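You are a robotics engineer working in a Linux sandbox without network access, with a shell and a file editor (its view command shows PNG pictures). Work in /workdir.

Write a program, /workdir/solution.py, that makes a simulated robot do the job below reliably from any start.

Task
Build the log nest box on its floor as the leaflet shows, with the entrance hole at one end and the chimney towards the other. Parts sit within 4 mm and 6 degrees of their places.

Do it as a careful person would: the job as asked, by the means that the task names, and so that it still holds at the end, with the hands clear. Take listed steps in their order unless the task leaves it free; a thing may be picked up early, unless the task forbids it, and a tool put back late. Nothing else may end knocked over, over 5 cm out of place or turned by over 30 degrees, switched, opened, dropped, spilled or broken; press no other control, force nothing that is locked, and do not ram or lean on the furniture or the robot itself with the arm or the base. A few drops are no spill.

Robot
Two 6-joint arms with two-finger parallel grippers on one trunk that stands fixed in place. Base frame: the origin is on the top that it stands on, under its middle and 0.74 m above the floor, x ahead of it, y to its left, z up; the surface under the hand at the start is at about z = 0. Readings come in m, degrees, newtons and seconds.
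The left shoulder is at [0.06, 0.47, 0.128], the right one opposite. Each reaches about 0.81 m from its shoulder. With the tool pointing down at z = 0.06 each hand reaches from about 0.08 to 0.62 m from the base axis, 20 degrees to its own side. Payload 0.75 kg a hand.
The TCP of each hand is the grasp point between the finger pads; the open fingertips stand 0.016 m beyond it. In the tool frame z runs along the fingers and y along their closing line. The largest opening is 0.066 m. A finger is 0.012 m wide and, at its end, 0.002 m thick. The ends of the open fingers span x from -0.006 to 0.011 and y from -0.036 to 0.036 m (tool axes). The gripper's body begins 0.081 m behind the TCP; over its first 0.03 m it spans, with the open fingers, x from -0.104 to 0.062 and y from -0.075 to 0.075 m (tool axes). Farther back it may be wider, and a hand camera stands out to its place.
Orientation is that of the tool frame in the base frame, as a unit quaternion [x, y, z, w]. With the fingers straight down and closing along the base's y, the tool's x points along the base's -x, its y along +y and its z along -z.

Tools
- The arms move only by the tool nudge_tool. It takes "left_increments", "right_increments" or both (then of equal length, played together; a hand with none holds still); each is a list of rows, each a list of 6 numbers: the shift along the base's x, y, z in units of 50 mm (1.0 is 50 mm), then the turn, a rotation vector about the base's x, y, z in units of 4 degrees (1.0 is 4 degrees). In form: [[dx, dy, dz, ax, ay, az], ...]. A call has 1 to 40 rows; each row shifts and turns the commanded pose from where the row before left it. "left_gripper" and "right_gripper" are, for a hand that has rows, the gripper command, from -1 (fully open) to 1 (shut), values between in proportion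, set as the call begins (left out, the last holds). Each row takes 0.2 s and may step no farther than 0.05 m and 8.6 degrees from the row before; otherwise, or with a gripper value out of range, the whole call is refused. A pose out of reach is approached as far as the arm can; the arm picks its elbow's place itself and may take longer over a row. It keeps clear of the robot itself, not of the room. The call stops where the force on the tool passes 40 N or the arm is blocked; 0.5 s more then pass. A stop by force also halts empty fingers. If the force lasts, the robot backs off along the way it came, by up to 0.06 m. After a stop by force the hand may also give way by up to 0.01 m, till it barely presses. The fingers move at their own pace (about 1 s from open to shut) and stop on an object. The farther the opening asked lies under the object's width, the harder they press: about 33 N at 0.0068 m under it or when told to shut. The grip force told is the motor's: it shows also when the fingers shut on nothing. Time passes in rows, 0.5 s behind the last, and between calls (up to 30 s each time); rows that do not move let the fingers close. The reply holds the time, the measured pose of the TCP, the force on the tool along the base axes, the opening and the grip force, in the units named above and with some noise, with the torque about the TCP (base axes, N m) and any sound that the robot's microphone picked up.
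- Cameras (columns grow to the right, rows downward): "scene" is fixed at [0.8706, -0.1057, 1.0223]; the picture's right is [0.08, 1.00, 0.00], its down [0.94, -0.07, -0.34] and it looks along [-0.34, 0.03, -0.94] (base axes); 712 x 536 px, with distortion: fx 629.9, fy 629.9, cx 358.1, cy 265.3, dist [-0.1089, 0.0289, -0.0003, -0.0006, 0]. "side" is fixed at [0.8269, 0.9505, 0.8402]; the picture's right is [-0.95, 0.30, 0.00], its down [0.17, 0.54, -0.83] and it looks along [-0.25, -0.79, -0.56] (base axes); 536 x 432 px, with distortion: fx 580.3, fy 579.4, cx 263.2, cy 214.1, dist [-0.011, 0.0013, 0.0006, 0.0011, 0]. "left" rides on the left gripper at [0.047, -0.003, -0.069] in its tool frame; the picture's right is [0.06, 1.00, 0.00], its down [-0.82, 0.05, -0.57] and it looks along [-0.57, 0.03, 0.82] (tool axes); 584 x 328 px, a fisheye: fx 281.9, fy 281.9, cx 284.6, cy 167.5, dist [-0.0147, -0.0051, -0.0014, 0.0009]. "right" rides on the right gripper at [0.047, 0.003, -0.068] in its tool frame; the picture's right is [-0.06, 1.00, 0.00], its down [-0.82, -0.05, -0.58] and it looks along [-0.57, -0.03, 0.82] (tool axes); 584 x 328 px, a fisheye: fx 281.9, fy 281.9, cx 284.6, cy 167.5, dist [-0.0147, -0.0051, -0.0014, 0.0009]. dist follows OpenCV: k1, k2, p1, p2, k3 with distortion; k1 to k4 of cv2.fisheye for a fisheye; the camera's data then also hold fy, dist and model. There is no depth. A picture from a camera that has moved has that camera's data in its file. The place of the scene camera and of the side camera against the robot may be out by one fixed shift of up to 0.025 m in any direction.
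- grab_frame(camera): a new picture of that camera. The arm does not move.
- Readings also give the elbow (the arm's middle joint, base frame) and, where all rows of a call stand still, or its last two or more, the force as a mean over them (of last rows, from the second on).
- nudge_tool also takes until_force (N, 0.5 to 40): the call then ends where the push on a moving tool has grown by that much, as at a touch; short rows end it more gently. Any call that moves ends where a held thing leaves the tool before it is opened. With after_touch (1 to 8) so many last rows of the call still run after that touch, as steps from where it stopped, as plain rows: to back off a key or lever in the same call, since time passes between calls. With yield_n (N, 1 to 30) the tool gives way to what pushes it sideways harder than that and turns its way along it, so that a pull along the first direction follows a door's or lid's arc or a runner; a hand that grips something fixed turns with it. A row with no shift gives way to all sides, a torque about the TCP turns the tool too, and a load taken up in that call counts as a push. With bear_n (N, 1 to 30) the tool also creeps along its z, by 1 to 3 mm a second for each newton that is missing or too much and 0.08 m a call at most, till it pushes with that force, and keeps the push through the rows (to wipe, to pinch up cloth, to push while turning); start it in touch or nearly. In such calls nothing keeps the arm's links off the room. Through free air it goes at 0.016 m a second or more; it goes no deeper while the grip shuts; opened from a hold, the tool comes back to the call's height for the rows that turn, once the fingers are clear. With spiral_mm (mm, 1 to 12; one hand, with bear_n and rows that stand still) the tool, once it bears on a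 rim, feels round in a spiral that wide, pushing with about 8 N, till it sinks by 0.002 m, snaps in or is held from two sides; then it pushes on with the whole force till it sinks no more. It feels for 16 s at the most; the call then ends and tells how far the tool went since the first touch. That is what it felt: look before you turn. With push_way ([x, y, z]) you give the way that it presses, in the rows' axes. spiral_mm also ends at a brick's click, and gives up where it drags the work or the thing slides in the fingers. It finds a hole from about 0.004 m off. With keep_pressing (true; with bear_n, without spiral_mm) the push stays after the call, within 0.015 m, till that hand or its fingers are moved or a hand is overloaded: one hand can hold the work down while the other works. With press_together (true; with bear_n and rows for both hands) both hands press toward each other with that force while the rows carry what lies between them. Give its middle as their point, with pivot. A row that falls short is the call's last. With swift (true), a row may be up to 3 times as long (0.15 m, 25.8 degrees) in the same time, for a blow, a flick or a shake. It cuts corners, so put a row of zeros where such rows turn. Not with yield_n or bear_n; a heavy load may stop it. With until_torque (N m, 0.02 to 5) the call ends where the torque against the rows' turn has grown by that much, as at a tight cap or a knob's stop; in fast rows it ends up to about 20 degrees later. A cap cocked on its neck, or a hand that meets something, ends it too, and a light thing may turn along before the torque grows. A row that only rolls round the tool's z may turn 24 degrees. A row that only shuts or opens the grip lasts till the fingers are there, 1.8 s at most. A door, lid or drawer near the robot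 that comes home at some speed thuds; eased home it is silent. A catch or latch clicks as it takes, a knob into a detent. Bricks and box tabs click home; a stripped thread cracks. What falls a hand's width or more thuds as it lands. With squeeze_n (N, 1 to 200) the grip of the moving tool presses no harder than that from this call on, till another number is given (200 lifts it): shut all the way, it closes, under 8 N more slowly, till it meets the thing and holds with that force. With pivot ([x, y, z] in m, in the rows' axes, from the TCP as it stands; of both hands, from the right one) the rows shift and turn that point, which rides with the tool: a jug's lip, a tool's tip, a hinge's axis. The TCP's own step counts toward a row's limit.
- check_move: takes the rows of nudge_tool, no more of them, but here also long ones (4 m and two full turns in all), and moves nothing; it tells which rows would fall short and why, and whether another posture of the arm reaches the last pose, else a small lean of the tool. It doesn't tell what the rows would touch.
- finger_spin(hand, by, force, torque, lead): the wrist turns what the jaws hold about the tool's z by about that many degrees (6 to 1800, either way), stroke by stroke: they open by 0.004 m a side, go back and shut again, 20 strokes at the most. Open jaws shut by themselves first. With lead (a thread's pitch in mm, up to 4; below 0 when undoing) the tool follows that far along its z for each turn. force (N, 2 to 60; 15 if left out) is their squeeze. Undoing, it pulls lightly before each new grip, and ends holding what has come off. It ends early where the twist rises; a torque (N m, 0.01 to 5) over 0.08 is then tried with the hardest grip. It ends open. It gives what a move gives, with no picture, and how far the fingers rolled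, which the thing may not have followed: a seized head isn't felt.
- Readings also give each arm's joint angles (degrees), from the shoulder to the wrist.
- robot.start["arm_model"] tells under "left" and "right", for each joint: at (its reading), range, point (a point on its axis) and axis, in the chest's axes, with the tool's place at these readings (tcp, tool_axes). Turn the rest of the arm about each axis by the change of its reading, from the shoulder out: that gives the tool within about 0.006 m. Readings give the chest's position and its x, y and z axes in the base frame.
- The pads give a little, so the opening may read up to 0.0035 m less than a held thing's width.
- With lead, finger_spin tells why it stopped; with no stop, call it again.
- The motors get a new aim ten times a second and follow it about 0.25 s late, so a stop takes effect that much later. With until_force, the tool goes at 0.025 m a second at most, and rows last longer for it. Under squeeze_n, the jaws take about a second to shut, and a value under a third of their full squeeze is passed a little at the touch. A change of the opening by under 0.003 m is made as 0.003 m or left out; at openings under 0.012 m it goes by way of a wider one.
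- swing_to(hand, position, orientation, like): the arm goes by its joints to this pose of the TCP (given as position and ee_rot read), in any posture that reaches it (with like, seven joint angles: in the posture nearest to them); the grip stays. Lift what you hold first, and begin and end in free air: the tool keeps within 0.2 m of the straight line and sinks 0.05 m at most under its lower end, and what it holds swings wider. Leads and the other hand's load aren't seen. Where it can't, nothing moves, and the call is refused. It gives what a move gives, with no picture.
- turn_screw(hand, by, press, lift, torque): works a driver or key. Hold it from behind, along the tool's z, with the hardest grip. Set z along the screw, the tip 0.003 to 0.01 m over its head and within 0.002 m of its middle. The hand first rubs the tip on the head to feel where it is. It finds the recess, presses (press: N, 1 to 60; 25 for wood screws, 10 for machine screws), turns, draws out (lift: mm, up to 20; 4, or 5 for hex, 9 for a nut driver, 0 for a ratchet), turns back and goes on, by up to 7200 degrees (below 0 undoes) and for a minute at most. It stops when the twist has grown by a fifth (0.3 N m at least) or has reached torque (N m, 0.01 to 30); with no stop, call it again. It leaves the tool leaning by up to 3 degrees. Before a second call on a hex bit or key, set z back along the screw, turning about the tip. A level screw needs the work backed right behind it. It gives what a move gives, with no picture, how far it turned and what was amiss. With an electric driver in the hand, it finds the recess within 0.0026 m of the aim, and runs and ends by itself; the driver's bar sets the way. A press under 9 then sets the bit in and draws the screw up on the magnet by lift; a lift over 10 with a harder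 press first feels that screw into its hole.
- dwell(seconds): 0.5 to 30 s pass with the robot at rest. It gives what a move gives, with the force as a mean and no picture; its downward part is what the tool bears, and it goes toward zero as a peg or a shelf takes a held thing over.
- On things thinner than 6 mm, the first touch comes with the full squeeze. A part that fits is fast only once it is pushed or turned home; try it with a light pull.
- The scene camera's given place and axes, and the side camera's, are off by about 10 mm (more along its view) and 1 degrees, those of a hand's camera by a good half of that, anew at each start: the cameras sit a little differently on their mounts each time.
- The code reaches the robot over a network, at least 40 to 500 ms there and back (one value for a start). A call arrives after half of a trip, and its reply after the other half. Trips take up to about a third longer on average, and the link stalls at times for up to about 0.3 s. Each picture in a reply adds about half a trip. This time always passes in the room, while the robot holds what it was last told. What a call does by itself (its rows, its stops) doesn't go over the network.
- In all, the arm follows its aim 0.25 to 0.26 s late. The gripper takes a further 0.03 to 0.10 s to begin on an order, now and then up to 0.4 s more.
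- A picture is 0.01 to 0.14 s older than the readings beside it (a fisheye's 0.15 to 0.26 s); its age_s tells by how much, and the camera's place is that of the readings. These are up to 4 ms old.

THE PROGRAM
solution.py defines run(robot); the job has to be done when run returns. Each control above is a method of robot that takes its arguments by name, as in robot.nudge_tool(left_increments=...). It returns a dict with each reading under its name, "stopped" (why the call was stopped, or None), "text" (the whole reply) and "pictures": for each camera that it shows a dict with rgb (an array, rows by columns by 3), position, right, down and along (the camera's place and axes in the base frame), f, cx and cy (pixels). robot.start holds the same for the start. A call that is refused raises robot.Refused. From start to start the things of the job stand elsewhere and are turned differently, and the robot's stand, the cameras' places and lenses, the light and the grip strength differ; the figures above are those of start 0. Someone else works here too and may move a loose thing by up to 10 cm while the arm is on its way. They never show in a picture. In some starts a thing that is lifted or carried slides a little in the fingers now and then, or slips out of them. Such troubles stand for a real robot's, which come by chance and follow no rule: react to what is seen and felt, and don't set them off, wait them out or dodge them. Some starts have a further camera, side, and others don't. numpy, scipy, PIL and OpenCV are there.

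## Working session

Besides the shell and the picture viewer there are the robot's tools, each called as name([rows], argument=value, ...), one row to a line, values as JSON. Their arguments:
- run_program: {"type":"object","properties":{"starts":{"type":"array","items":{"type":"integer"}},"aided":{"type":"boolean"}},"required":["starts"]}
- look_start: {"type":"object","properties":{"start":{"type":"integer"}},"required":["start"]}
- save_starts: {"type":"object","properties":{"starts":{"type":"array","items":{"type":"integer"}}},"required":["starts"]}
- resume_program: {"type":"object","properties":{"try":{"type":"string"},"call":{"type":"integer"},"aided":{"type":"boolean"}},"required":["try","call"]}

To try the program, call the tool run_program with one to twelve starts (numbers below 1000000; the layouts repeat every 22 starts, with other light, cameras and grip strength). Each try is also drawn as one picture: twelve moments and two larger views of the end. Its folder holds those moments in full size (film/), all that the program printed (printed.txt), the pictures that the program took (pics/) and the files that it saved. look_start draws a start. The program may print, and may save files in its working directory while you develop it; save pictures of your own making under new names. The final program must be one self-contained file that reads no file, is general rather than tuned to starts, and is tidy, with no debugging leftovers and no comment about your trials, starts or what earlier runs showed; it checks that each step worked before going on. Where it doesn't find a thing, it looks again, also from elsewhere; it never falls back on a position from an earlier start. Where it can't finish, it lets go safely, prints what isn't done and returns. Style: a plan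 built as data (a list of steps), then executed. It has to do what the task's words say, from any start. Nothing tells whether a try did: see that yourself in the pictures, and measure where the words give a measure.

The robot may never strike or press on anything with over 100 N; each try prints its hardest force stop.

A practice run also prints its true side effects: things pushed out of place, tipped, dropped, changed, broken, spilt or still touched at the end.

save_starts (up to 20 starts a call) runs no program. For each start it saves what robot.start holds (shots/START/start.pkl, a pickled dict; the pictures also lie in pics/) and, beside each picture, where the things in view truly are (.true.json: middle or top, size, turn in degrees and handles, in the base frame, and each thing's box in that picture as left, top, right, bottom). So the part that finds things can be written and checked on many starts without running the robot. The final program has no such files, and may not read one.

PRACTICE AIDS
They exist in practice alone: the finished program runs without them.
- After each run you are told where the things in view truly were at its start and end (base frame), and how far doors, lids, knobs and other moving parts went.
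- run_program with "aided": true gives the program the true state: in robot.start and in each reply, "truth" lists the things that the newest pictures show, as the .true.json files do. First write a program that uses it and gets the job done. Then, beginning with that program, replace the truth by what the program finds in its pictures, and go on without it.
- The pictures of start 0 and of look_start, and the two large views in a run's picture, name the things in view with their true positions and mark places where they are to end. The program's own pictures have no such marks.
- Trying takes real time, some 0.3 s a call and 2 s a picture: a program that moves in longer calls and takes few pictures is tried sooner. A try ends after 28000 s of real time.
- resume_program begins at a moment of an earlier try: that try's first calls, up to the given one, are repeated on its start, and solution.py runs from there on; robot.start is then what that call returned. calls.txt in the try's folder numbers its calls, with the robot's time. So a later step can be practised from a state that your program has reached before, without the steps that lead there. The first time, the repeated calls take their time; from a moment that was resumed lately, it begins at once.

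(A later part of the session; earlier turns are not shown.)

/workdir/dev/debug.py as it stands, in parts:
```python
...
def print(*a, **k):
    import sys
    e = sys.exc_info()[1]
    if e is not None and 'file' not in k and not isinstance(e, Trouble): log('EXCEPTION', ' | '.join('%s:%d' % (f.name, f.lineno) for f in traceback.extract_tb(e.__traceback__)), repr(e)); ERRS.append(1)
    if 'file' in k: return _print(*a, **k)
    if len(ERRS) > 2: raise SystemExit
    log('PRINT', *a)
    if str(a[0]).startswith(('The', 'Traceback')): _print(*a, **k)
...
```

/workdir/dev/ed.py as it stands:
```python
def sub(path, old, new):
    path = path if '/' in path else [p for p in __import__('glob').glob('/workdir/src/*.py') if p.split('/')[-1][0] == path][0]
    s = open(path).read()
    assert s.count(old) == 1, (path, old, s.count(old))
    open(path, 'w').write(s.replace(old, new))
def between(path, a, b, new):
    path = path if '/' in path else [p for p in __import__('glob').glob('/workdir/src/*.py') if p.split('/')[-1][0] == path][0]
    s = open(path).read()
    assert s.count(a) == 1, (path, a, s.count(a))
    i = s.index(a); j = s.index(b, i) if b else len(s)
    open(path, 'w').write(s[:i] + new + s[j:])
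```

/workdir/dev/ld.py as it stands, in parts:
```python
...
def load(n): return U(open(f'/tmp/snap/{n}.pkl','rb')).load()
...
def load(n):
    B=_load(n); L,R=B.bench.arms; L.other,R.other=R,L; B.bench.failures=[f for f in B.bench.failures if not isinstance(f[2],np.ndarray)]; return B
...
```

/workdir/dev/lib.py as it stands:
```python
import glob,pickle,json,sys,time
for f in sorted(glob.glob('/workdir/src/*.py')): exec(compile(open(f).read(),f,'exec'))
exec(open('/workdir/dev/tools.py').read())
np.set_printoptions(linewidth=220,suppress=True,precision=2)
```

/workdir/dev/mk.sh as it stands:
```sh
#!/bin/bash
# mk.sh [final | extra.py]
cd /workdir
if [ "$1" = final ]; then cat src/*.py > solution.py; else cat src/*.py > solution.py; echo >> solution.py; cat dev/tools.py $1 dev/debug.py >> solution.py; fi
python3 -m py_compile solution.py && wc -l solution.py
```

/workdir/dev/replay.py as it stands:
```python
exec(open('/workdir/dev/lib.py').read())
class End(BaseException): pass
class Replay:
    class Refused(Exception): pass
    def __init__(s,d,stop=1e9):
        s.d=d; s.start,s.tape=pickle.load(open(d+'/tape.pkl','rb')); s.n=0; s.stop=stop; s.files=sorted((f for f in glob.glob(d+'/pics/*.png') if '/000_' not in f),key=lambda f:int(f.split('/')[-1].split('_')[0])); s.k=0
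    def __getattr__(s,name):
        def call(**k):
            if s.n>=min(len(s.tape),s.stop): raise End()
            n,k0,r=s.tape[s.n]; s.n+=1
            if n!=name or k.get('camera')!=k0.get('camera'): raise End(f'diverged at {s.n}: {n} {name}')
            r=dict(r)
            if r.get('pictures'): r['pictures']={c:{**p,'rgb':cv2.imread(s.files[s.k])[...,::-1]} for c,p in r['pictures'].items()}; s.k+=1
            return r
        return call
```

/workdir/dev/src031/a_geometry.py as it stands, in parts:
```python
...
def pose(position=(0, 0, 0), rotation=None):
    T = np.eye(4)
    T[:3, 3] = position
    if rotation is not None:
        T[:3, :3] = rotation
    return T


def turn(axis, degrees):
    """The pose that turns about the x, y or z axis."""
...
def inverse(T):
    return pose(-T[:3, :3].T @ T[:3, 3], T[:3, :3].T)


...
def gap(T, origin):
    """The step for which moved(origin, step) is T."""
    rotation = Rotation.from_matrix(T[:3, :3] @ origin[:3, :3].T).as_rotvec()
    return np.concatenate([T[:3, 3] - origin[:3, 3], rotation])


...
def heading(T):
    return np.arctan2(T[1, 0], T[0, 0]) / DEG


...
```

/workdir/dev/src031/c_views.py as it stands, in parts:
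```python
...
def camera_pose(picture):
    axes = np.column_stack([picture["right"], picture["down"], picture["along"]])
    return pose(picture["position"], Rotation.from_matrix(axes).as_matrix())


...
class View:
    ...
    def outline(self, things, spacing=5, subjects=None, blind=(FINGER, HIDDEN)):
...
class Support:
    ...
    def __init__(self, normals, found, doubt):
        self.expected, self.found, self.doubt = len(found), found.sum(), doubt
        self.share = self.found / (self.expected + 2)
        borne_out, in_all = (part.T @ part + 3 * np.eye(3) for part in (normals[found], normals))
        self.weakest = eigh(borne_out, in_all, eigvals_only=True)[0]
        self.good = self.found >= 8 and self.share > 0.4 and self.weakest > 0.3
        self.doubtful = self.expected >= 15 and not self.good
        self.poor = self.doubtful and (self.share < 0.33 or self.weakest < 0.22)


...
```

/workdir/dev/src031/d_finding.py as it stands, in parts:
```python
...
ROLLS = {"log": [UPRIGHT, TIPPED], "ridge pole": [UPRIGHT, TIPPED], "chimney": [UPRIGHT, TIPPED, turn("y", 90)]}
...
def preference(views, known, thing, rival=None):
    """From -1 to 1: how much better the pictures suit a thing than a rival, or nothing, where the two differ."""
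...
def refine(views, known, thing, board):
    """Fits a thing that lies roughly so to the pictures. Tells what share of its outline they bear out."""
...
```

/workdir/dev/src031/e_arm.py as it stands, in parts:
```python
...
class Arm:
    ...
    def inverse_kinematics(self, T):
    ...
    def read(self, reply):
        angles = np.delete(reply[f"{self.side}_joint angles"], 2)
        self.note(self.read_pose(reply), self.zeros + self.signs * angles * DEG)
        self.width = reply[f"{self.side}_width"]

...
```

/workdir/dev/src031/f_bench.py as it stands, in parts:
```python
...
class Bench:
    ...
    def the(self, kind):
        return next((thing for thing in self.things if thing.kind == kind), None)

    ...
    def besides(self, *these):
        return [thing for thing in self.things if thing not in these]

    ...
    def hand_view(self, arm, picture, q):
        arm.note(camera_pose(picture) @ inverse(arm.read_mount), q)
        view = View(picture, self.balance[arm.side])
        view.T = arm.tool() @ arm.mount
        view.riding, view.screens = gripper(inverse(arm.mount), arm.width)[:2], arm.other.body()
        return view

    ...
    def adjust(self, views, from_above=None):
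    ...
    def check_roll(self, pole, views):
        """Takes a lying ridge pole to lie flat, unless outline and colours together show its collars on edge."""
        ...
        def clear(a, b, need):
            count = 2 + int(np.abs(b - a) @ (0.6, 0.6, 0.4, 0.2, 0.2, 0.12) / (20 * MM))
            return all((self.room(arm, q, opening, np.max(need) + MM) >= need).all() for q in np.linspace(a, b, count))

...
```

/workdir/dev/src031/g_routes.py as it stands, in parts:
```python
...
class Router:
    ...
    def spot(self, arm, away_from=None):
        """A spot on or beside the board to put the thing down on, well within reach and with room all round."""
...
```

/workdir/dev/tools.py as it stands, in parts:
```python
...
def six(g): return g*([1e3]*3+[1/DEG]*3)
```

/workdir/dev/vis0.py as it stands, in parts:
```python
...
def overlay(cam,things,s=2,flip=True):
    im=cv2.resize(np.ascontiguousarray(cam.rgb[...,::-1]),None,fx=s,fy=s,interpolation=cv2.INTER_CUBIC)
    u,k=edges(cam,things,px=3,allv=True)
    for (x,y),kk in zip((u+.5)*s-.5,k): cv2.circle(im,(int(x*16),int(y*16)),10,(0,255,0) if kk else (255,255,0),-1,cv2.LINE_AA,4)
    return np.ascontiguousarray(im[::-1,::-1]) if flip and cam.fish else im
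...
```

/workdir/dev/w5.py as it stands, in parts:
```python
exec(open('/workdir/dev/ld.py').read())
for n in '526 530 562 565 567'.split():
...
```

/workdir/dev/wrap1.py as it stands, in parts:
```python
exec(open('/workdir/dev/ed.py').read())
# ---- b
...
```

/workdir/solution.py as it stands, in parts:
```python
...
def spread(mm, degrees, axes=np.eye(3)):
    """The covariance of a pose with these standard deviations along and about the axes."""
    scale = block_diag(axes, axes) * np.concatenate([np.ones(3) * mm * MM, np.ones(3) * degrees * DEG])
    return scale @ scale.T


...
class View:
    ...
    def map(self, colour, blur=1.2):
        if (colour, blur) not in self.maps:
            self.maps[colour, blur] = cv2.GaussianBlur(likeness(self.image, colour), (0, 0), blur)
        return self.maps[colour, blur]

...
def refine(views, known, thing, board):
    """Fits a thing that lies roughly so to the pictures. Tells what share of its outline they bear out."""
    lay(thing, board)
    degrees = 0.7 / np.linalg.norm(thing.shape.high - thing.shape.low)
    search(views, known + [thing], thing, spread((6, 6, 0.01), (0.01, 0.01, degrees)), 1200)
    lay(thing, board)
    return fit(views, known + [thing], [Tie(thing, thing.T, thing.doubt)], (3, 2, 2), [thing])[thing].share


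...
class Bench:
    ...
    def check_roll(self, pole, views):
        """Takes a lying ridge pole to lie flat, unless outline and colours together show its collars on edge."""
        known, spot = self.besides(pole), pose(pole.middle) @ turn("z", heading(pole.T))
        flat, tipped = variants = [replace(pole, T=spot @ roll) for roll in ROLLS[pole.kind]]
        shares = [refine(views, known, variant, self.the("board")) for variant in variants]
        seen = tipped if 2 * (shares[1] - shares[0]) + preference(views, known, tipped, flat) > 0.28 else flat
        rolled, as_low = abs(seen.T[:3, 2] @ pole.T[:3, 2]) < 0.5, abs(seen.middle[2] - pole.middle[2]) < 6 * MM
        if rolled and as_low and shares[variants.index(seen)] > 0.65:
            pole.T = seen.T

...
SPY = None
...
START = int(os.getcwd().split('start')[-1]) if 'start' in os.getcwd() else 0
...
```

run_program(starts=[167,169], aided=false)

```text
start 167: the program ran to its end; ended at 969 s after 632 calls; force stops 0; side effects: none; picture: runs/032_start167/film.png
truly, at the start (base frame, m): nest box floor middle [0.44, -0.07, 0.027], turned 90.0 degrees; notched log middle [0.572, -0.215, 0.024], turned -180.0 degrees; notched log middle [0.572, -0.268, 0.024], turned -180.0 degrees; notched log middle [0.572, -0.321, 0.024], turned -180.0 degrees; notched log middle [0.572, -0.374, 0.024], turned -180.0 degrees; notched log middle [0.572, -0.427, 0.024], turned -180.0 degrees; notched log middle [0.572, -0.48, 0.024], turned -180.0 degrees; notched log middle [0.455, -0.295, 0.024], turned 90.0 degrees; notched log middle [0.403, -0.295, 0.024], turned 90.0 degrees; notched log middle [0.64, -0.07, 0.024], turned 90.0 degrees; notched log middle [0.585, -0.07, 0.024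], turned 90.0 degrees; notched log middle [0.64, 0.13, 0.024], turned 90.0 degrees; notched log middle [0.43, 0.067, 0.024], turned -180.0 degrees; entrance gable middle [0.585, 0.13, 0.05], turned 90.0 degrees; plain gable middle [0.35, -0.295, 0.05], turned 90.0 degrees; ridge pole middle [0.43, 0.122, 0.02], turned 90.0 degrees
truly, at the end (base frame, m): nest box floor middle [0.44, -0.07, 0.027], turned 90.0 degrees; notched log middle [0.441, -0.125, 0.054], turned -180.0 degrees; notched log middle [0.441, -0.125, 0.078], turned -180.0 degrees; notched log middle [0.44, -0.013, 0.078], turned 180.0 degrees; notched log middle [0.497, -0.069, 0.09], turned -90.0 degrees; notched log middle [0.385, -0.069, 0.09], turned -90.0 degrees; notched log middle [0.441, -0.126, 0.101], turned -180.0 degrees; notched log middle [0.497, -0.069, 0.066], turned 90.0 degrees; notched log middle [0.385, -0.069, 0.066], turned 90.0 degrees; notched log middle [0.441, -0.013, 0.054], turned -180.0 degrees; notched log middle [0.385, -0.069, 0.042], turned 90.0 degrees; notched log middle [0.44, -0.013, 0.101], turned 180.0 degrees; notched log middle [0.497, -0.07, 0.042], turned 90.0 degrees; entrance gable middle [0.497, -0.069, 0.14], turned 90.0 degrees; plain gable middle [0.385, -0.069, 0.14], turned 90.0 degrees; ridge pole middle [0.442, -0.069, 0.169], turned -90.0 degrees
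The nest box is built. No part is seen more than 2.2 mm beside its place.

start 169: the program ran to its end; ended at 1063 s after 659 calls; force stops 0; side effects: none; picture: runs/032_start169/film.png
truly, at the start (base frame, m): nest box floor middle [0.44, -0.07, 0.027], turned 90.0 degrees; notched log middle [0.572, -0.215, 0.024], turned 180.0 degrees; notched log middle [0.572, -0.268, 0.024], turned 180.0 degrees; notched log middle [0.572, -0.321, 0.024], turned 180.0 degrees; notched log middle [0.572, -0.374, 0.024], turned 180.0 degrees; notched log middle [0.572, -0.427, 0.024], turned 180.0 degrees; notched log middle [0.572, -0.48, 0.024], turned 180.0 degrees; notched log middle [0.455, -0.295, 0.024], turned 90.0 degrees; notched log middle [0.398, -0.274, 0.024], turned -86.0 degrees; notched log middle [0.64, -0.07, 0.024], turned 90.0 degrees; notched log middle [0.585, -0.07, 0.024], turned 90.0 degrees; notched log middle [0.662, 0.127, 0.024], turned 77.0 degrees; notched log middle [0.43, 0.067, 0.024], turned 180.0 degrees; entrance gable middle [0.585, 0.13, 0.05], turned 90.0 degrees; plain gable middle [0.35, -0.295, 0.05], turned 90.0 degrees; ridge pole middle [0.43, 0.122, 0.02], turned 90.0 degrees
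truly, at the end (base frame, m): nest box floor middle [0.44, -0.07, 0.027], turned 90.0 degrees; notched log middle [0.441, -0.126, 0.054], turned -180.0 degrees; notched log middle [0.385, -0.07, 0.066], turned -90.0 degrees; notched log middle [0.441, -0.126, 0.078], turned -180.0 degrees; notched log middle [0.385, -0.07, 0.09], turned -90.0 degrees; notched log middle [0.441, -0.126, 0.101], turned -180.0 degrees; notched log middle [0.441, -0.013, 0.101], turned 180.0 degrees; notched log middle [0.497, -0.07, 0.066], turned -90.0 degrees; notched log middle [0.497, -0.07, 0.09], turned -90.0 degrees; notched log middle [0.441, -0.014, 0.054], turned -180.0 degrees; notched log middle [0.385, -0.07, 0.042], turned 90.0 degrees; notched log middle [0.44, -0.014, 0.078], turned 0.0 degrees; notched log middle [0.496, -0.07, 0.042], turned 90.0 degrees; entrance gable middle [0.497, -0.07, 0.14], turned 90.0 degrees; plain gable middle [0.385, -0.07, 0.14], turned 90.0 degrees; ridge pole middle [0.441, -0.07, 0.169], turned -90.0 degrees
The nest box is built. No part is seen more than 2.0 mm beside its place.
```

```bash
cd /workdir; cp dev/solution_final_031.py /tmp/keep.py; for s in 167 169; do grep -E "ROLL|STEP 9|take .* ridge" runs/032_start$s/log.txt | tail -8; done; cat dev/snap.py dev/ld.py; grep -n "class View" -A40 src/c_views.py | head -70
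```

```text
[350 527s] ROLL flat f 0.86 t 0.53 pref -0.21 down -0.26 
[376 572s] ROLL flat f 0.93 t 0.68 pref -0.16 down -0.41 
[386 582s] ROLL flat f 0.94 t 0.65 pref -0.04 down -0.45 
[450 673s] === STEP 9 ridge pole [  0.    0.  157.5]
[450 673s] > take left ridge pole  
[452 684s] ROLL flat f 0.95 t 0.82 pref -0.10 down -0.23 
[454 686s] ROLL flat f 0.95 t 0.56 pref -0.32 down -0.25 
[461 702s] > take right ridge pole  
[282 512s] ROLL flat f 0.93 t 0.73 pref -0.24 down -0.82 
[286 516s] ROLL flat f 0.92 t 0.80 pref -0.27 down -0.82 
[291 521s] ROLL flat f 0.93 t 0.68 pref -0.09 down -0.79 
[524 815s] === STEP 9 ridge pole [  0.    0.  157.5]
[524 815s] > take left ridge pole  
[526 824s] ROLL flat f 0.93 t 0.90 pref -0.11 down -0.05 
[528 825s] ROLL flat f 0.97 t 0.73 pref 0.00 down -0.07 
[537 843s] > take right ridge pole  
# snap.py RUNDIR n1 n2 ... : replay the run's own solution.py and pickle the builder at these calls -> /tmp/snap/RUN_n.pkl
exec(open('/workdir/dev/replay.py').read())
import os, shutil, types, copy
d=os.path.abspath(sys.argv[1]); name=os.path.basename(d); stops=list(map(int,sys.argv[2:]))
w='/tmp/rp_'+name; shutil.rmtree(w,ignore_errors=True); os.makedirs(w); os.makedirs('/tmp/snap',exist_ok=True); os.chdir(w)
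m=types.ModuleType('solution'); sys.modules['solution']=m
src=d+'/solution.py' if os.path.exists(d+'/solution.py') else '/workdir/solution.py'
exec(compile(open(src).read(),'solution.py','exec'),m.__dict__)
class P(pickle.Pickler):
    def persistent_id(s,o): return 'robot' if isinstance(o,m.Spy) else None
log0=m.log; seen=set()
def log(*a):
    log0(*a); n=m.SPY.n
    if n in stops and n not in seen and a[0] in('look','glance'):
        seen.add(n); P(open(f'/tmp/snap/{name}_{n}.pkl','wb')).dump(m.BUILDER); print('saved',n,flush=True)
        if n==max(stops): os._exit(0)
m.log=log
try: m.run(Replay(d))
except End as e: print('end',e)
import sys,types,pickle,glob,time
m=types.ModuleType('solution'); sys.modules['solution']=m
exec(compile(''.join(open(f).read() for f in sorted(glob.glob('/workdir/src/*.py')))+open('/workdir/dev/tools.py').read(),'solution.py','exec'),m.__dict__)
globals().update({k:v for k,v in m.__dict__.items() if not k.startswith('__')})
np.set_printoptions(linewidth=220, suppress=True, precision=1)
class U(pickle.Unpickler):
    def persistent_load(s,p): return None
def load(n): return U(open(f'/tmp/snap/{n}.pkl','rb')).load()
_load=load
def load(n):
    B=_load(n); L,R=B.bench.arms; L.other,R.other=R,L; B.bench.failures=[f for f in B.bench.failures if not isinstance(f[2],np.ndarray)]; return B
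def nextstep(B):
    key=lambda s:(s.stage,s.kind,tuple(np.round(s.place[:3,3],4)))
    done={key(s) for s in B.done}
    return [s for s in PLAN if key(s) not in done][0]
46:class View:
47-    """A picture with its lens, the camera's pose in the room, and the robot's parts that are in the way."""
48-
49-    def __init__(self, picture, balance=1.0):
50-        self.image = developed(picture["rgb"], balance)
51-        self.size = np.array(self.image.shape[1::-1])
52-        self.focal = np.array([picture["f"], picture.get("fy", picture["f"])])
53-        self.centre = np.array([picture["cx"], picture["cy"]])
54-        self.fisheye = picture.get("model") == "fisheye"
55-        self.lens = np.array(picture.get("dist", np.zeros(5)), float)
56-        self.T = camera_pose(picture)
57-        self.riding, self.screens, self.maps = [], [], {}
58-        self.subjects, self.weight = None, 1.0
59-
60-    def map(self, colour, blur=1.2):
61-        if (colour, blur) not in self.maps:
62-            self.maps[colour, blur] = cv2.GaussianBlur(likeness(self.image, colour), (0, 0), blur)
63-        return self.maps[colour, blur]
64-
65-    def project(self, local):
66-        x, y, z = np.moveaxis(local, -1, 0)
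67-        k = self.lens
68-        if self.fisheye:
69-            radius = np.maximum(np.hypot(x, y), 1e-9)
70-            angle = np.arctan2(radius, z)
71-            scale = angle * np.polyval([*k[3::-1], 1], angle ** 2) / radius
72-            return np.stack([x * scale, y * scale], -1) * self.focal + self.centre
73-        x, y = x / np.maximum(z, MM), y / np.maximum(z, MM)
74-        r2 = np.minimum(x * x + y * y, 1.0)
75-        scale = 1 + r2 * (k[0] + r2 * (k[1] + r2 * k[4]))
76-        flat = [x * scale + 2 * k[2] * x * y + k[3] * (r2 + 2 * x * x),
77-                y * scale + k[2] * (r2 + 2 * y * y) + 2 * k[3] * x * y]
78-        return np.stack(flat, -1) * self.focal + self.centre
79-
80-    def pixels(self, points):
81-        return self.project(apply(inverse(self.T), points))
82-
83-    def holds(self, pixels):
84-        inside = ((pixels > 3) & (pixels < self.size - 4)).all(-1)
85-        return inside & (np.linalg.norm(pixels - self.centre, axis=-1) < 275) if self.fisheye else inside
86-
```

```bash
cd /workdir; export OMP_NUM_THREADS=1; (timeout 570 python3 dev/snap.py runs/032_start167 452 > /tmp/s1.txt 2>&1 &  timeout 570 python3 dev/snap.py runs/032_start169 526 > /tmp/s2.txt 2>&1; wait); tail -2 /tmp/s1.txt /tmp/s2.txt; ls /tmp/snap | grep 032
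```

```text
032_start167_452.pkl
032_start169_526.pkltail: option used in invalid context -- 2
```

```bash
cd /workdir; export OMP_NUM_THREADS=1; cat > dev/y2.py <<'E'
exec(open('/workdir/dev/ld.py').read())
import json
def pic(run,n):
    p=json.load(open(f'runs/{run}/pics/{n}.json')); p['rgb']=cv2.imread(f'runs/{run}/pics/{n}.png')[...,::-1]; return p
_c=Bench.check_roll
def c(self,pole,views):
    T=pole.T; known=self.besides(pole); spot=pose(pole.middle)@turn("z",heading(pole.T))
    v=[replace(pole,T=spot@r) for r in ROLLS[pole.kind]]
    s=[refine(views,known,x,self.the('board')) for x in v]; p=preference(views,known,v[1],v[0]); _c(self,pole,views)
    print('   ROLL f %.2f t %.2f pref %.2f'%(*s,p),'n',[len(views[0].outline(known+[x],5,[x]).pixel) for x in v],[six(gap(x.T,T))[:3] for x in v],'FLIP'*(pole.T is not T))
Bench.check_roll=c
ims=[]
for snap,run,names in ('032_start167_452','031_start167',(514,519,523,525)),('032_start169_526','031_start169',(492,498,502,504)):
  for n in names:
    B=load(snap); b=B.bench; arm=b.arms[0]; P=pic(run,f'{n}_left'); arm.width=.040
    q=arm.inverse_kinematics(camera_pose(P)@inverse(arm.read_mount))
    v=b.hand_view(arm,P,q); sup=b.adjust({arm:v}); th=b.the('ridge pole')
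    print(run,n,'pole %d/%d'%(sup[th].found,sup[th].expected),'weakest %.2f'%sup[th].weakest,'doubtful',sup[th].doubtful,'z %.1f'%th.T[2,2])
    ims.append(overlay(v,b.things,1.))
cv2.imwrite('v/a.png',np.vstack([np.hstack(ims[i:i+2]) for i in range(0,8,2)]))
E
python3 dev/y2.py
```

```text
   ROLL f 0.78 t 0.91 pref 0.41 n [81, 95] [array([-26. ,  -0. ,   2.3]), array([-18. ,  -0.2,   3.5])] FLIP
031_start167 514 pole 87/89 weakest 0.98 doubtful False z 0.0
   ROLL f 0.90 t 0.91 pref -0.14 n [128, 124] [array([ 0. , -0. ,  0.2]), array([-5.7, -0.1,  3.8])] 
031_start167 519 pole 117/128 weakest 0.88 doubtful False z 1.0
   ROLL f 0.92 t 0.91 pref -0.40 n [48, 73] [array([ 0., -0.,  0.]), array([17.4,  0.5,  3.8])] 
031_start167 523 pole 45/48 weakest 0.92 doubtful False z 1.0
   ROLL f 0.89 t 0.90 pref -0.09 n [70, 57] [array([0., 0., 0.]), array([3.7, 0.6, 3.7])] 
031_start167 525 pole 64/70 weakest 0.87 doubtful False z 1.0
   ROLL f 0.66 t 0.84 pref 0.08 n [51, 65] [array([-31.1,   0.3,   2.1]), array([-27.2,   0.4,   2.6])] FLIP
031_start169 492 pole 66/68 weakest 0.97 doubtful False z -0.0
   ROLL f 0.94 t 0.92 pref -0.05 n [127, 121] [array([ 0. , -0. ,  0.2]), array([-4.9,  0.1,  3.7])] 
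031_start169 498 pole 121/127 weakest 0.95 doubtful False z 1.0
   ROLL f 0.89 t 0.85 pref -0.49 n [74, 51] [array([ 0., -0.,  0.]), array([18.5,  0.1,  3.7])] 
031_start169 502 pole 68/74 weakest 0.89 doubtful False z 1.0
   ROLL f 0.97 t 0.84 pref -0.34 n [124, 91] [array([0. , 0. , 0.2]), array([23.3, -0.2,  3.5])] 
031_start169 504 pole 122/124 weakest 0.97 doubtful False z 1.0
```

```bash
cd /workdir; cat dev/w5.py; grep -n "^def search" -A32 src/*.py | cut -d- -f3- ; grep -n "^def lay" -A16 src/*.py | cut -d- -f3-; grep -n "^def likeliest" -A14 src/*.py | cut -d- -f3-; grep -n "refine(" src/*.py; ls /tmp/snap | grep -E "^0(29|3)"
```

```text
exec(open('/workdir/dev/ld.py').read())
for n in '526 530 562 565 567'.split():
    b=load('029_start160_'+n).bench; th=b.the('ridge pole'); T=th.T; b.check_roll(th,[b.close_up]); print(n,'%.0f -> %.0f'%(T[2,2],th.T[2,2]))
b=load('029_start154_493').bench; th=b.the('ridge pole'); print('was',th.middle)
for least in .45,.35: print([x.middle*1e3 for x in find(b.overview,b.besides(th),'ridge pole',1,b.the('board'),least=least)])
src/c_views.py:250:def search(views, things, item, doubt, count, riders=()):
    """Tries poses that the doubt allows for a camera, or a thing with its riders, ever nearer to the best so far."""
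    random = np.random.default_rng(0)
    for scale, blur, number in (1.3, 3, count), (0.45, 2, count // 4), (0.15, 1.2, count // 4):
        steps = random.normal(size=(number, 6)) @ np.linalg.cholesky(doubt).T * scale
        steps[0] = 0
        stack = motions(item.T[:3, 3], steps)
        if item in views:
            item.T = inverse(best_motion([item], [item.outline(things, 9)], [RED, PINE, SLATE], stack, blur)) @ item.T
        else:
            colours = [colour for colour in set(item.shape.colours) if colour < ANY]
            lines = [view.outline(things, 5, [item, *riders]) for view in views]
            motion = best_motion(views, lines, colours, stack, blur)
            for thing in item, *riders:
                thing.T = motion @ thing.T


def find_mount(shots, mount):
    """The camera's pose on its hand, from the fingers' outlines in pictures with known openings."""
    hand, views = shift(z=1), [view for view, _ in shots]

    def outlines(camera):
        for view, width in shots:
            view.T = camera
            yield view.outline(gripper(hand, width), 8, blind=(HIDDEN,))

    shifts = np.array(list(itertools.product(*[np.arange(-16, 17, 2) * MM] * 3, [0], [0], [0])))
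    motion = best_motion(views, list(outlines(hand @ mount)), [FINGER], motions(np.zeros(3), shifts), 2)
    camera = inverse(motion) @ hand @ mount
    prior = np.linalg.inv(np.linalg.cholesky(spread(8, 0.7)))
    for reach in 6, 4, 3, 2, 2:
        lines = list(outlines(camera))
        offset, trust = map(np.concatenate, zip(*(view.measure(line, reach) for view, line in zip(views, lines))))
src/d_finding.py:35:def lay(thing, board):
    """Lowers a thing on to the board or the table. Tells whether it is sure to lie level there."""
    corners = apply(thing.T, thing.shape.corners)
    on_board = np.zeros(9, bool)
    if board is not None and thing.kind != "board":
        local = apply(inverse(board.T), np.vstack([corners, thing.middle]))
        on_board = (np.abs(local[:, :2]) < board.shape.high[:2]).all(1)
    thing.T = shift(z=BOARD_TOP * on_board[-1] + FEET.get(thing.kind, 0) - corners[:, 2].min()) @ thing.T
    level = on_board.all() or not on_board.any() or thing.kind in ("floor", "leaflet")
    thing.doubt = spread((10, 10, 0.3), (0.15, 0.15, 5)) if level else spread((10, 10, 3), (2, 2, 5))
    return level


def over_table(points, board):
    """Whether points are over the table, whose far edge runs just beyond the board."""
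    away = points[..., :2] - board.middle[:2]
    return (away[..., 0] < 0.22) & (np.abs(away[..., 1]) < 0.7)
src/d_finding.py:250:def likeliest(views, known, tried, count=1, least=0.35):
    """Up to count of the tried things that outline and colours bear out best, and that overlap no others."""
    tried = [(share, preference(views, known, thing), thing) for share, thing in tried if share > least]
    found = []
    for share, colouring, thing in sorted(tried, key=lambda entry: -entry[0] * entry[1]):
        core = apply(thing.T, 0.7 * thing.shape.skin) + 0.3 * thing.middle - 0.3 * thing.T[:3, 3]
        depth = min((other.shape.clearance(apply(inverse(other.T), core), MM)
                     for other in known + found if other.kind != "board"), default=0)
        coloured = colouring > (0 if thing.kind in FIXTURES else min(0.2, 0.8 - share))
        if len(found) < count and coloured and (depth > -2 * MM or thing.kind == "roof"):
            thing.T = thing.T @ turn("x", 180 * (thing.kind in ROLLS and thing.T[2, 2] < 0))
            found.append(thing)
    return found


src/d_finding.py:227:def refine(views, known, thing, board):
src/d_finding.py:244:            yield refine(views[-1:], known, flat, board), flat
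src/d_finding.py:277:                own.append((refine([view], known, thing, board), thing))
src/f_bench.py:187:        shares = [refine(views, known, variant, self.the("board")) for variant in variants]
src/f_bench.py:261:        tried = [(refine(views[1:], known, variant, self.the("board")), variant) for variant in flat]
029_start154_493.pkl
029_start160_526.pkl
029_start160_530.pkl
029_start160_562.pkl
029_start160_565.pkl
029_start160_567.pkl
032_start167_452.pkl
032_start169_526.pkl
```

```bash
cd /workdir; export OMP_NUM_THREADS=1; python3 - <<'E'
exec(open('/workdir/dev/ed.py').read())
sub('d', '''def refine(views, known, thing, board):
''', '''def refine(views, known, thing, board, reach=6):
''')
sub('d', '''spread((6, 6, 0.01), (0.01, 0.01, degrees)), 1200)''', '''spread((reach, reach, 0.01), (0.01, 0.01, degrees)), 1200)''')
sub('f', '''        known, spot = self.besides(pole), pose(pole.middle) @ turn("z", heading(pole.T))
        flat, tipped = variants = [replace(pole, T=spot @ roll) for roll in ROLLS[pole.kind]]
        shares = [refine(views, known, variant, self.the("board")) for variant in variants]
        seen = tipped if 2 * (shares[1] - shares[0]) + preference(views, known, tipped, flat) > 0.28 else flat
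''', '''        known, spot, shares = self.besides(pole), pose(pole.middle) @ turn("z", heading(pole.T)), {}

        def best_with(roll):
            reaches = {replace(pole, T=spot @ roll): reach for reach in (0.5, 6)}
            shares.update({each: refine(views, known, each, self.the("board"), reaches[each]) for each in reaches})
            return max(reaches, key=shares.get)

        flat, tipped = map(best_with, ROLLS[pole.kind])
        seen = tipped if 2 * (shares[tipped] - shares[flat]) + preference(views, known, tipped, flat) > 0.28 else flat
''')
sub('f', '''shares[variants.index(seen)] > 0.65''', '''shares[seen] > 0.65''')
E
python3 dev/y2.py
cat > dev/rolls.py <<'E'
# rolls.py RUNDIR : replay and pickle the inputs of each check_roll -> /tmp/roll/RUN_n_k.pkl
exec(open('/workdir/dev/replay.py').read())
import os, shutil, types, copy
d=os.path.abspath(sys.argv[1]); name=os.path.basename(d)
w='/tmp/rp_'+name; shutil.rmtree(w,ignore_errors=True); os.makedirs(w); os.makedirs('/tmp/roll',exist_ok=True); os.chdir(w)
m=types.ModuleType('solution'); sys.modules['solution']=m
exec(compile(open(d+'/solution.py').read(),'solution.py','exec'),m.__dict__)
c0=m.Bench.check_roll; K=[0]
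def c(self,pole,views):
    vs=[copy.copy(v) for v in views]
    for v in vs: v.maps={}
    K[0]+=1; pickle.dump((self.things,pole,vs),open(f'/tmp/roll/{name}_{m.SPY.n:04d}_{K[0]}.pkl','wb')); c0(self,pole,views)
m.Bench.check_roll=c
try: m.run(Replay(d))
except End as e: print('end',e)
print(name,K)
E
nohup sh -c 'for r in 030_start165 030_start160 029_start160 029_start157 032_start167; do python3 dev/rolls.py runs/$r; done' > /tmp/r1.txt 2>&1 &
nohup sh -c 'for r in 029_start165 029_start158 030_start158 029_start163 032_start169; do python3 dev/rolls.py runs/$r; done' > /tmp/r2.txt 2>&1 &
sleep 480; cat /tmp/r1.txt /tmp/r2.txt; ls /tmp/roll | wc -l
```

```text
   ROLL f 0.78 t 0.91 pref 0.41 n [81, 95] [array([-26. ,  -0. ,   2.3]), array([-18. ,  -0.2,   3.5])] 
031_start167 514 pole 87/89 weakest 0.98 doubtful False z 1.0
   ROLL f 0.90 t 0.91 pref -0.14 n [128, 124] [array([ 0. , -0. ,  0.2]), array([-5.7, -0.1,  3.8])] 
031_start167 519 pole 117/128 weakest 0.88 doubtful False z 1.0
   ROLL f 0.92 t 0.91 pref -0.40 n [48, 73] [array([ 0., -0.,  0.]), array([17.4,  0.5,  3.8])] 
031_start167 523 pole 45/48 weakest 0.92 doubtful False z 1.0
   ROLL f 0.89 t 0.90 pref -0.09 n [70, 57] [array([0., 0., 0.]), array([3.7, 0.6, 3.7])] 
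031_start167 525 pole 64/70 weakest 0.87 doubtful False z 1.0
   ROLL f 0.66 t 0.84 pref 0.08 n [51, 65] [array([-31.1,   0.3,   2.1]), array([-27.2,   0.4,   2.6])] 
031_start169 492 pole 66/68 weakest 0.97 doubtful False z 1.0
   ROLL f 0.94 t 0.92 pref -0.05 n [127, 121] [array([ 0. , -0. ,  0.2]), array([-4.9,  0.1,  3.7])] 
031_start169 498 pole 121/127 weakest 0.95 doubtful False z 1.0
   ROLL f 0.89 t 0.85 pref -0.49 n [74, 51] [array([ 0., -0.,  0.]), array([18.5,  0.1,  3.7])] 
031_start169 502 pole 68/74 weakest 0.89 doubtful False z 1.0
   ROLL f 0.97 t 0.84 pref -0.34 n [124, 91] [array([0. , 0. , 0.2]), array([23.3, -0.2,  3.5])] 
031_start169 504 pole 122/124 weakest 0.97 doubtful False z 1.0
tipped by call 574
The nest box is built. No part is seen more than 1.4 mm beside its place.
029_start165 [26]
64
```

```bash
sleep 570; cat /tmp/r1.txt /tmp/r2.txt | grep "^0"; ls /tmp/roll | wc -l
```

```text
030_start165 [26]
029_start165 [26]
029_start158 [25]
030_start158 [28]
127
```

```bash
sleep 570; cat /tmp/r1.txt /tmp/r2.txt | grep "^0"; ls /tmp/roll | wc -l; pgrep -f rolls.py | wc -l
```

```text
030_start165 [26]
030_start160 [18]
029_start160 [28]
029_start165 [26]
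029_start158 [25]
030_start158 [28]
029_start163 [19]
032_start169 [13]
212
2
```

```bash
cd /workdir; export OMP_NUM_THREADS=1; for i in $(seq 45); do pgrep -f rolls.py >/dev/null || break; sleep 10; done; cat > dev/y3.py <<'E'
exec(open('/workdir/dev/ld.py').read())
import os
_p,_r=m.preference,m.refine; rec=[]
def pr(*a): v=_p(*a); rec.append(v); return v
def rf(*a): v=_r(*a); rec.append(v); return v
m.preference,m.refine=pr,rf
last=None
for f in sorted(glob.glob('/tmp/roll/*.pkl')):
    things,pole,views=pickle.load(open(f,'rb')); b=Bench.__new__(Bench); b.things=things; T=pole.T; rec.clear(); b.check_roll(pole,views)
    n=os.path.basename(f)[:-4].split('_'); run=n[0]+n[1][5:]
    if run!=last: print('\n==',run,end=' '); last=run
    sc=2*(max(rec[2:4])-max(rec[:2]))+rec[4]
    print('%d:%s%.2f'%(int(n[2]),'T' if abs(pole.T[2,2])<.5 else '',sc),end=' ',flush=True)
E
timeout 120 python3 dev/y3.py
```

```text
== 029157 13:-0.71 28:-0.61 34:-0.33 126:-0.31 129:-0.34 141:-0.47 145:-0.07 149:-0.39 225:-0.43 229:-0.47 233:-0.26 238:-0.64 261:-1.12 265:-1.08 269:-1.08 273:-1.16 277:-1.24 282:-0.91 355:-0.61 359:-0.53 363:-0.34 368:-0.69 458:-0.07 460:-0.33 494:T1.14 498:T0.49 498:T0.49 500:T1.24 502:T1.12 
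== 029158 13:-0.41 28:-0.95 30:-0.56 34:-0.82 146:-0.87 150:-0.68 301:-0.76 365:-0.47 472:-0.27 482:-1.00 484:-0.47 488:-0.68 578:-0.10 580:-0.20 594:-0.03 597:0.04 599:0.13 610:0.14 613:0.06 615:0.13 628:0.08 631:-1.08 631:-1.10 633:-0.23 635:-0.30 
== 029160 13:-0.89 13:-0.48 28:-0.94 30:-0.75 36:-0.61 54:-0.24 144:-0.97 148:-0.47 157:-0.51 272:-0.06 394:-0.86 486:-0.12 489:0.05 491:-0.25 523:T0.93 526:T0.63 530:T1.16 532:T1.15 562:0.11 565:0.05 567:0.14 691:0.69 695:0.81 698:0.30 703:T0.63 705:T1.17 710:T0.96 712:T1.21 
== 029163 13:-0.76 28:-0.63 30:-0.94 35:-0.88 166:-1.32 178:-0.49 305:-0.61 309:-0.86 528:-0.66 530:-0.93 537:-0.48 541:0.01 552:-0.73 556:-0.17 559:-0.14 567:-0.60 567:-0.60 569:-0.17 571:-1.02 
== 029165 28:-0.86 30:-0.76 78:-0.81 82:-0.57 86:-0.57 91:-0.40 118:-1.30 200:-0.72 208:-0.73 311:-0.69 315:-0.51 320:-0.46 324:-0.30 328:-0.49 332:-0.39 337:-0.55 357:-0.51 361:-0.58 537:T0.28 539:0.03 542:0.04 574:T1.43 578:T0.53 578:T0.53 580:T0.62 582:T0.65 
== 030158 13:-0.46 28:-0.68 30:-0.77 35:-0.93 150:-1.07 155:-1.15 281:-0.64 438:-0.67 446:-0.24 456:-0.74 458:-0.33 462:-0.73 483:-0.54 487:-0.62 491:-0.71 495:-0.52 499:-0.62 503:-0.65 508:-0.54 522:-0.52 526:-0.55 530:-0.40 535:-0.66 539:-0.04 549:-0.61 549:-0.64 553:-0.25 555:-0.31 
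== 030160 14:-0.86 14:-0.54 29:-1.01 31:-0.83 35:-0.36 131:-1.17 135:-1.35 139:-0.67 144:-0.81 421:-0.80 425:-0.64 436:-0.19 505:-0.11 507:-0.15 509:-0.19 542:T1.30 545:T1.15 548:T1.18 
== 030165 28:-1.00 30:-0.99 34:-0.81 79:-1.27 87:-0.71 92:-0.75 192:-0.63 321:-0.39 436:-0.71 440:-0.86 444:-0.65 448:-0.69 452:-0.74 456:-0.88 461:-0.95 506:-0.13 508:-0.27 510:-0.22 547:T1.54 552:T0.48 552:T0.49 554:T1.33 558:T0.61 560:T0.60 565:T0.58 567:T0.47 
== 032167 28:-0.40 30:-0.86 35:-0.71 53:-0.32 81:-0.84 142:-0.63 146:-0.29 150:-0.48 155:-0.61 330:-0.63 334:-0.68 343:-0.64 348:-0.82 350:-0.87 376:-0.67 386:-0.61 452:-0.36 454:-1.05 
== 032169 13:-0.46 13:-0.35 28:-0.49 30:-0.58 34:-0.14 184:-0.72 264:-0.59 278:-0.52 282:-0.62 286:-0.52 291:-0.60 526:-0.16 528:-0.44 
```

```bash
cd /workdir; export OMP_NUM_THREADS=1; sed -i 's/preference(views, known, tipped, flat) > 0.28 else flat/preference(views, known, tipped, flat) > 0.33 else flat/' src/f_bench.py; bash dev/mk.sh; (FROM=9 timeout 300 python3 dev/p4.py 9 2>&1 | tail -2) & (timeout 300 python3 dev/u8.py 15 2>&1 | tail -2); wait; python3 dev/y2.py | grep -c FLIP; bash dev/mk.sh final; awk 'length>120' solution.py | wc -l; grep -c "SPY\|_print\|START\|open(" solution.py; grep -n "open(" solution.py; grep -n "def check_roll" -A16 solution.py; cp solution.py dev/solution_final_033.py; rm -rf dev/src033; cp -r src dev/src033; head -30 solution.py; python3 -m pyflakes solution.py 2>&1 | head
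```

```text
2530 solution.py
11 True ['Lchi(642,340) o0 l0 c50 w49'] 2.2s 64 177
9 left 0 {'pick': 3, 'hand': 2, 'near14': 1} cpu 31 sim 177
11 True ['Lchi(584,339) o0 l0 c50 w49'] 2.4s 210 453
15 left 0 {'pick': 17, 'hand': 2, 'near14': 1} cpu 51 sim 453
0
2363 solution.py
0
3
1748:    def place_is_open(self):
2221:        if routers[0].place_is_open():
2232:                if router.place_is_open() and means(router) and (other is thing or Router(bench, other).any_grasp()):
1346:    def check_roll(self, pole, views):
1347-        """Takes a lying ridge pole to lie flat, unless outline and colours together show its collars on edge."""
1348-        known, spot, shares = self.besides(pole), pose(pole.middle) @ turn("z", heading(pole.T)), {}
1349-
1350-        def best_with(roll):
1351-            reaches = {replace(pole, T=spot @ roll): reach for reach in (0.5, 6)}
1352-            shares.update({each: refine(views, known, each, self.the("board"), reaches[each]) for each in reaches})
1353-            return max(reaches, key=shares.get)
1354-
1355-        flat, tipped = map(best_with, ROLLS[pole.kind])
1356-        seen = tipped if 2 * (shares[tipped] - shares[flat]) + preference(views, known, tipped, flat) > 0.33 else flat
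1357-        rolled, as_low = abs(seen.T[:3, 2] @ pole.T[:3, 2]) < 0.5, abs(seen.middle[2] - pole.middle[2]) < 6 * MM
1358-        if rolled and as_low and shares[seen] > 0.65:
1359-            pole.T = seen.T
1360-
1361-    def settle(self, thing, doubt):
1362-        """Takes a thing that lies level to rest exactly so."""
import collections
import copy
import itertools
from dataclasses import dataclass, replace

import cv2
import numpy as np
from scipy.linalg import block_diag, eigh
from scipy.spatial import ConvexHull
from scipy.spatial.transform import Rotation

MM = 0.001
DEG = np.pi / 180


# ---------------------------------------------------------------- rigid poses (4 x 4 matrices)

def pose(position=(0, 0, 0), rotation=None):
    T = np.eye(4)
    T[:3, 3] = position
    if rotation is not None:
        T[:3, :3] = rotation
    return T


def turn(axis, degrees):
    """The pose that turns about the x, y or z axis."""
    i, j = {"x": (1, 2), "y": (2, 0), "z": (0, 1)}[axis]
    c, s = np.cos(degrees * DEG), np.sin(degrees * DEG)
    T = np.eye(4)
python3.13: No module named pyflakes
```

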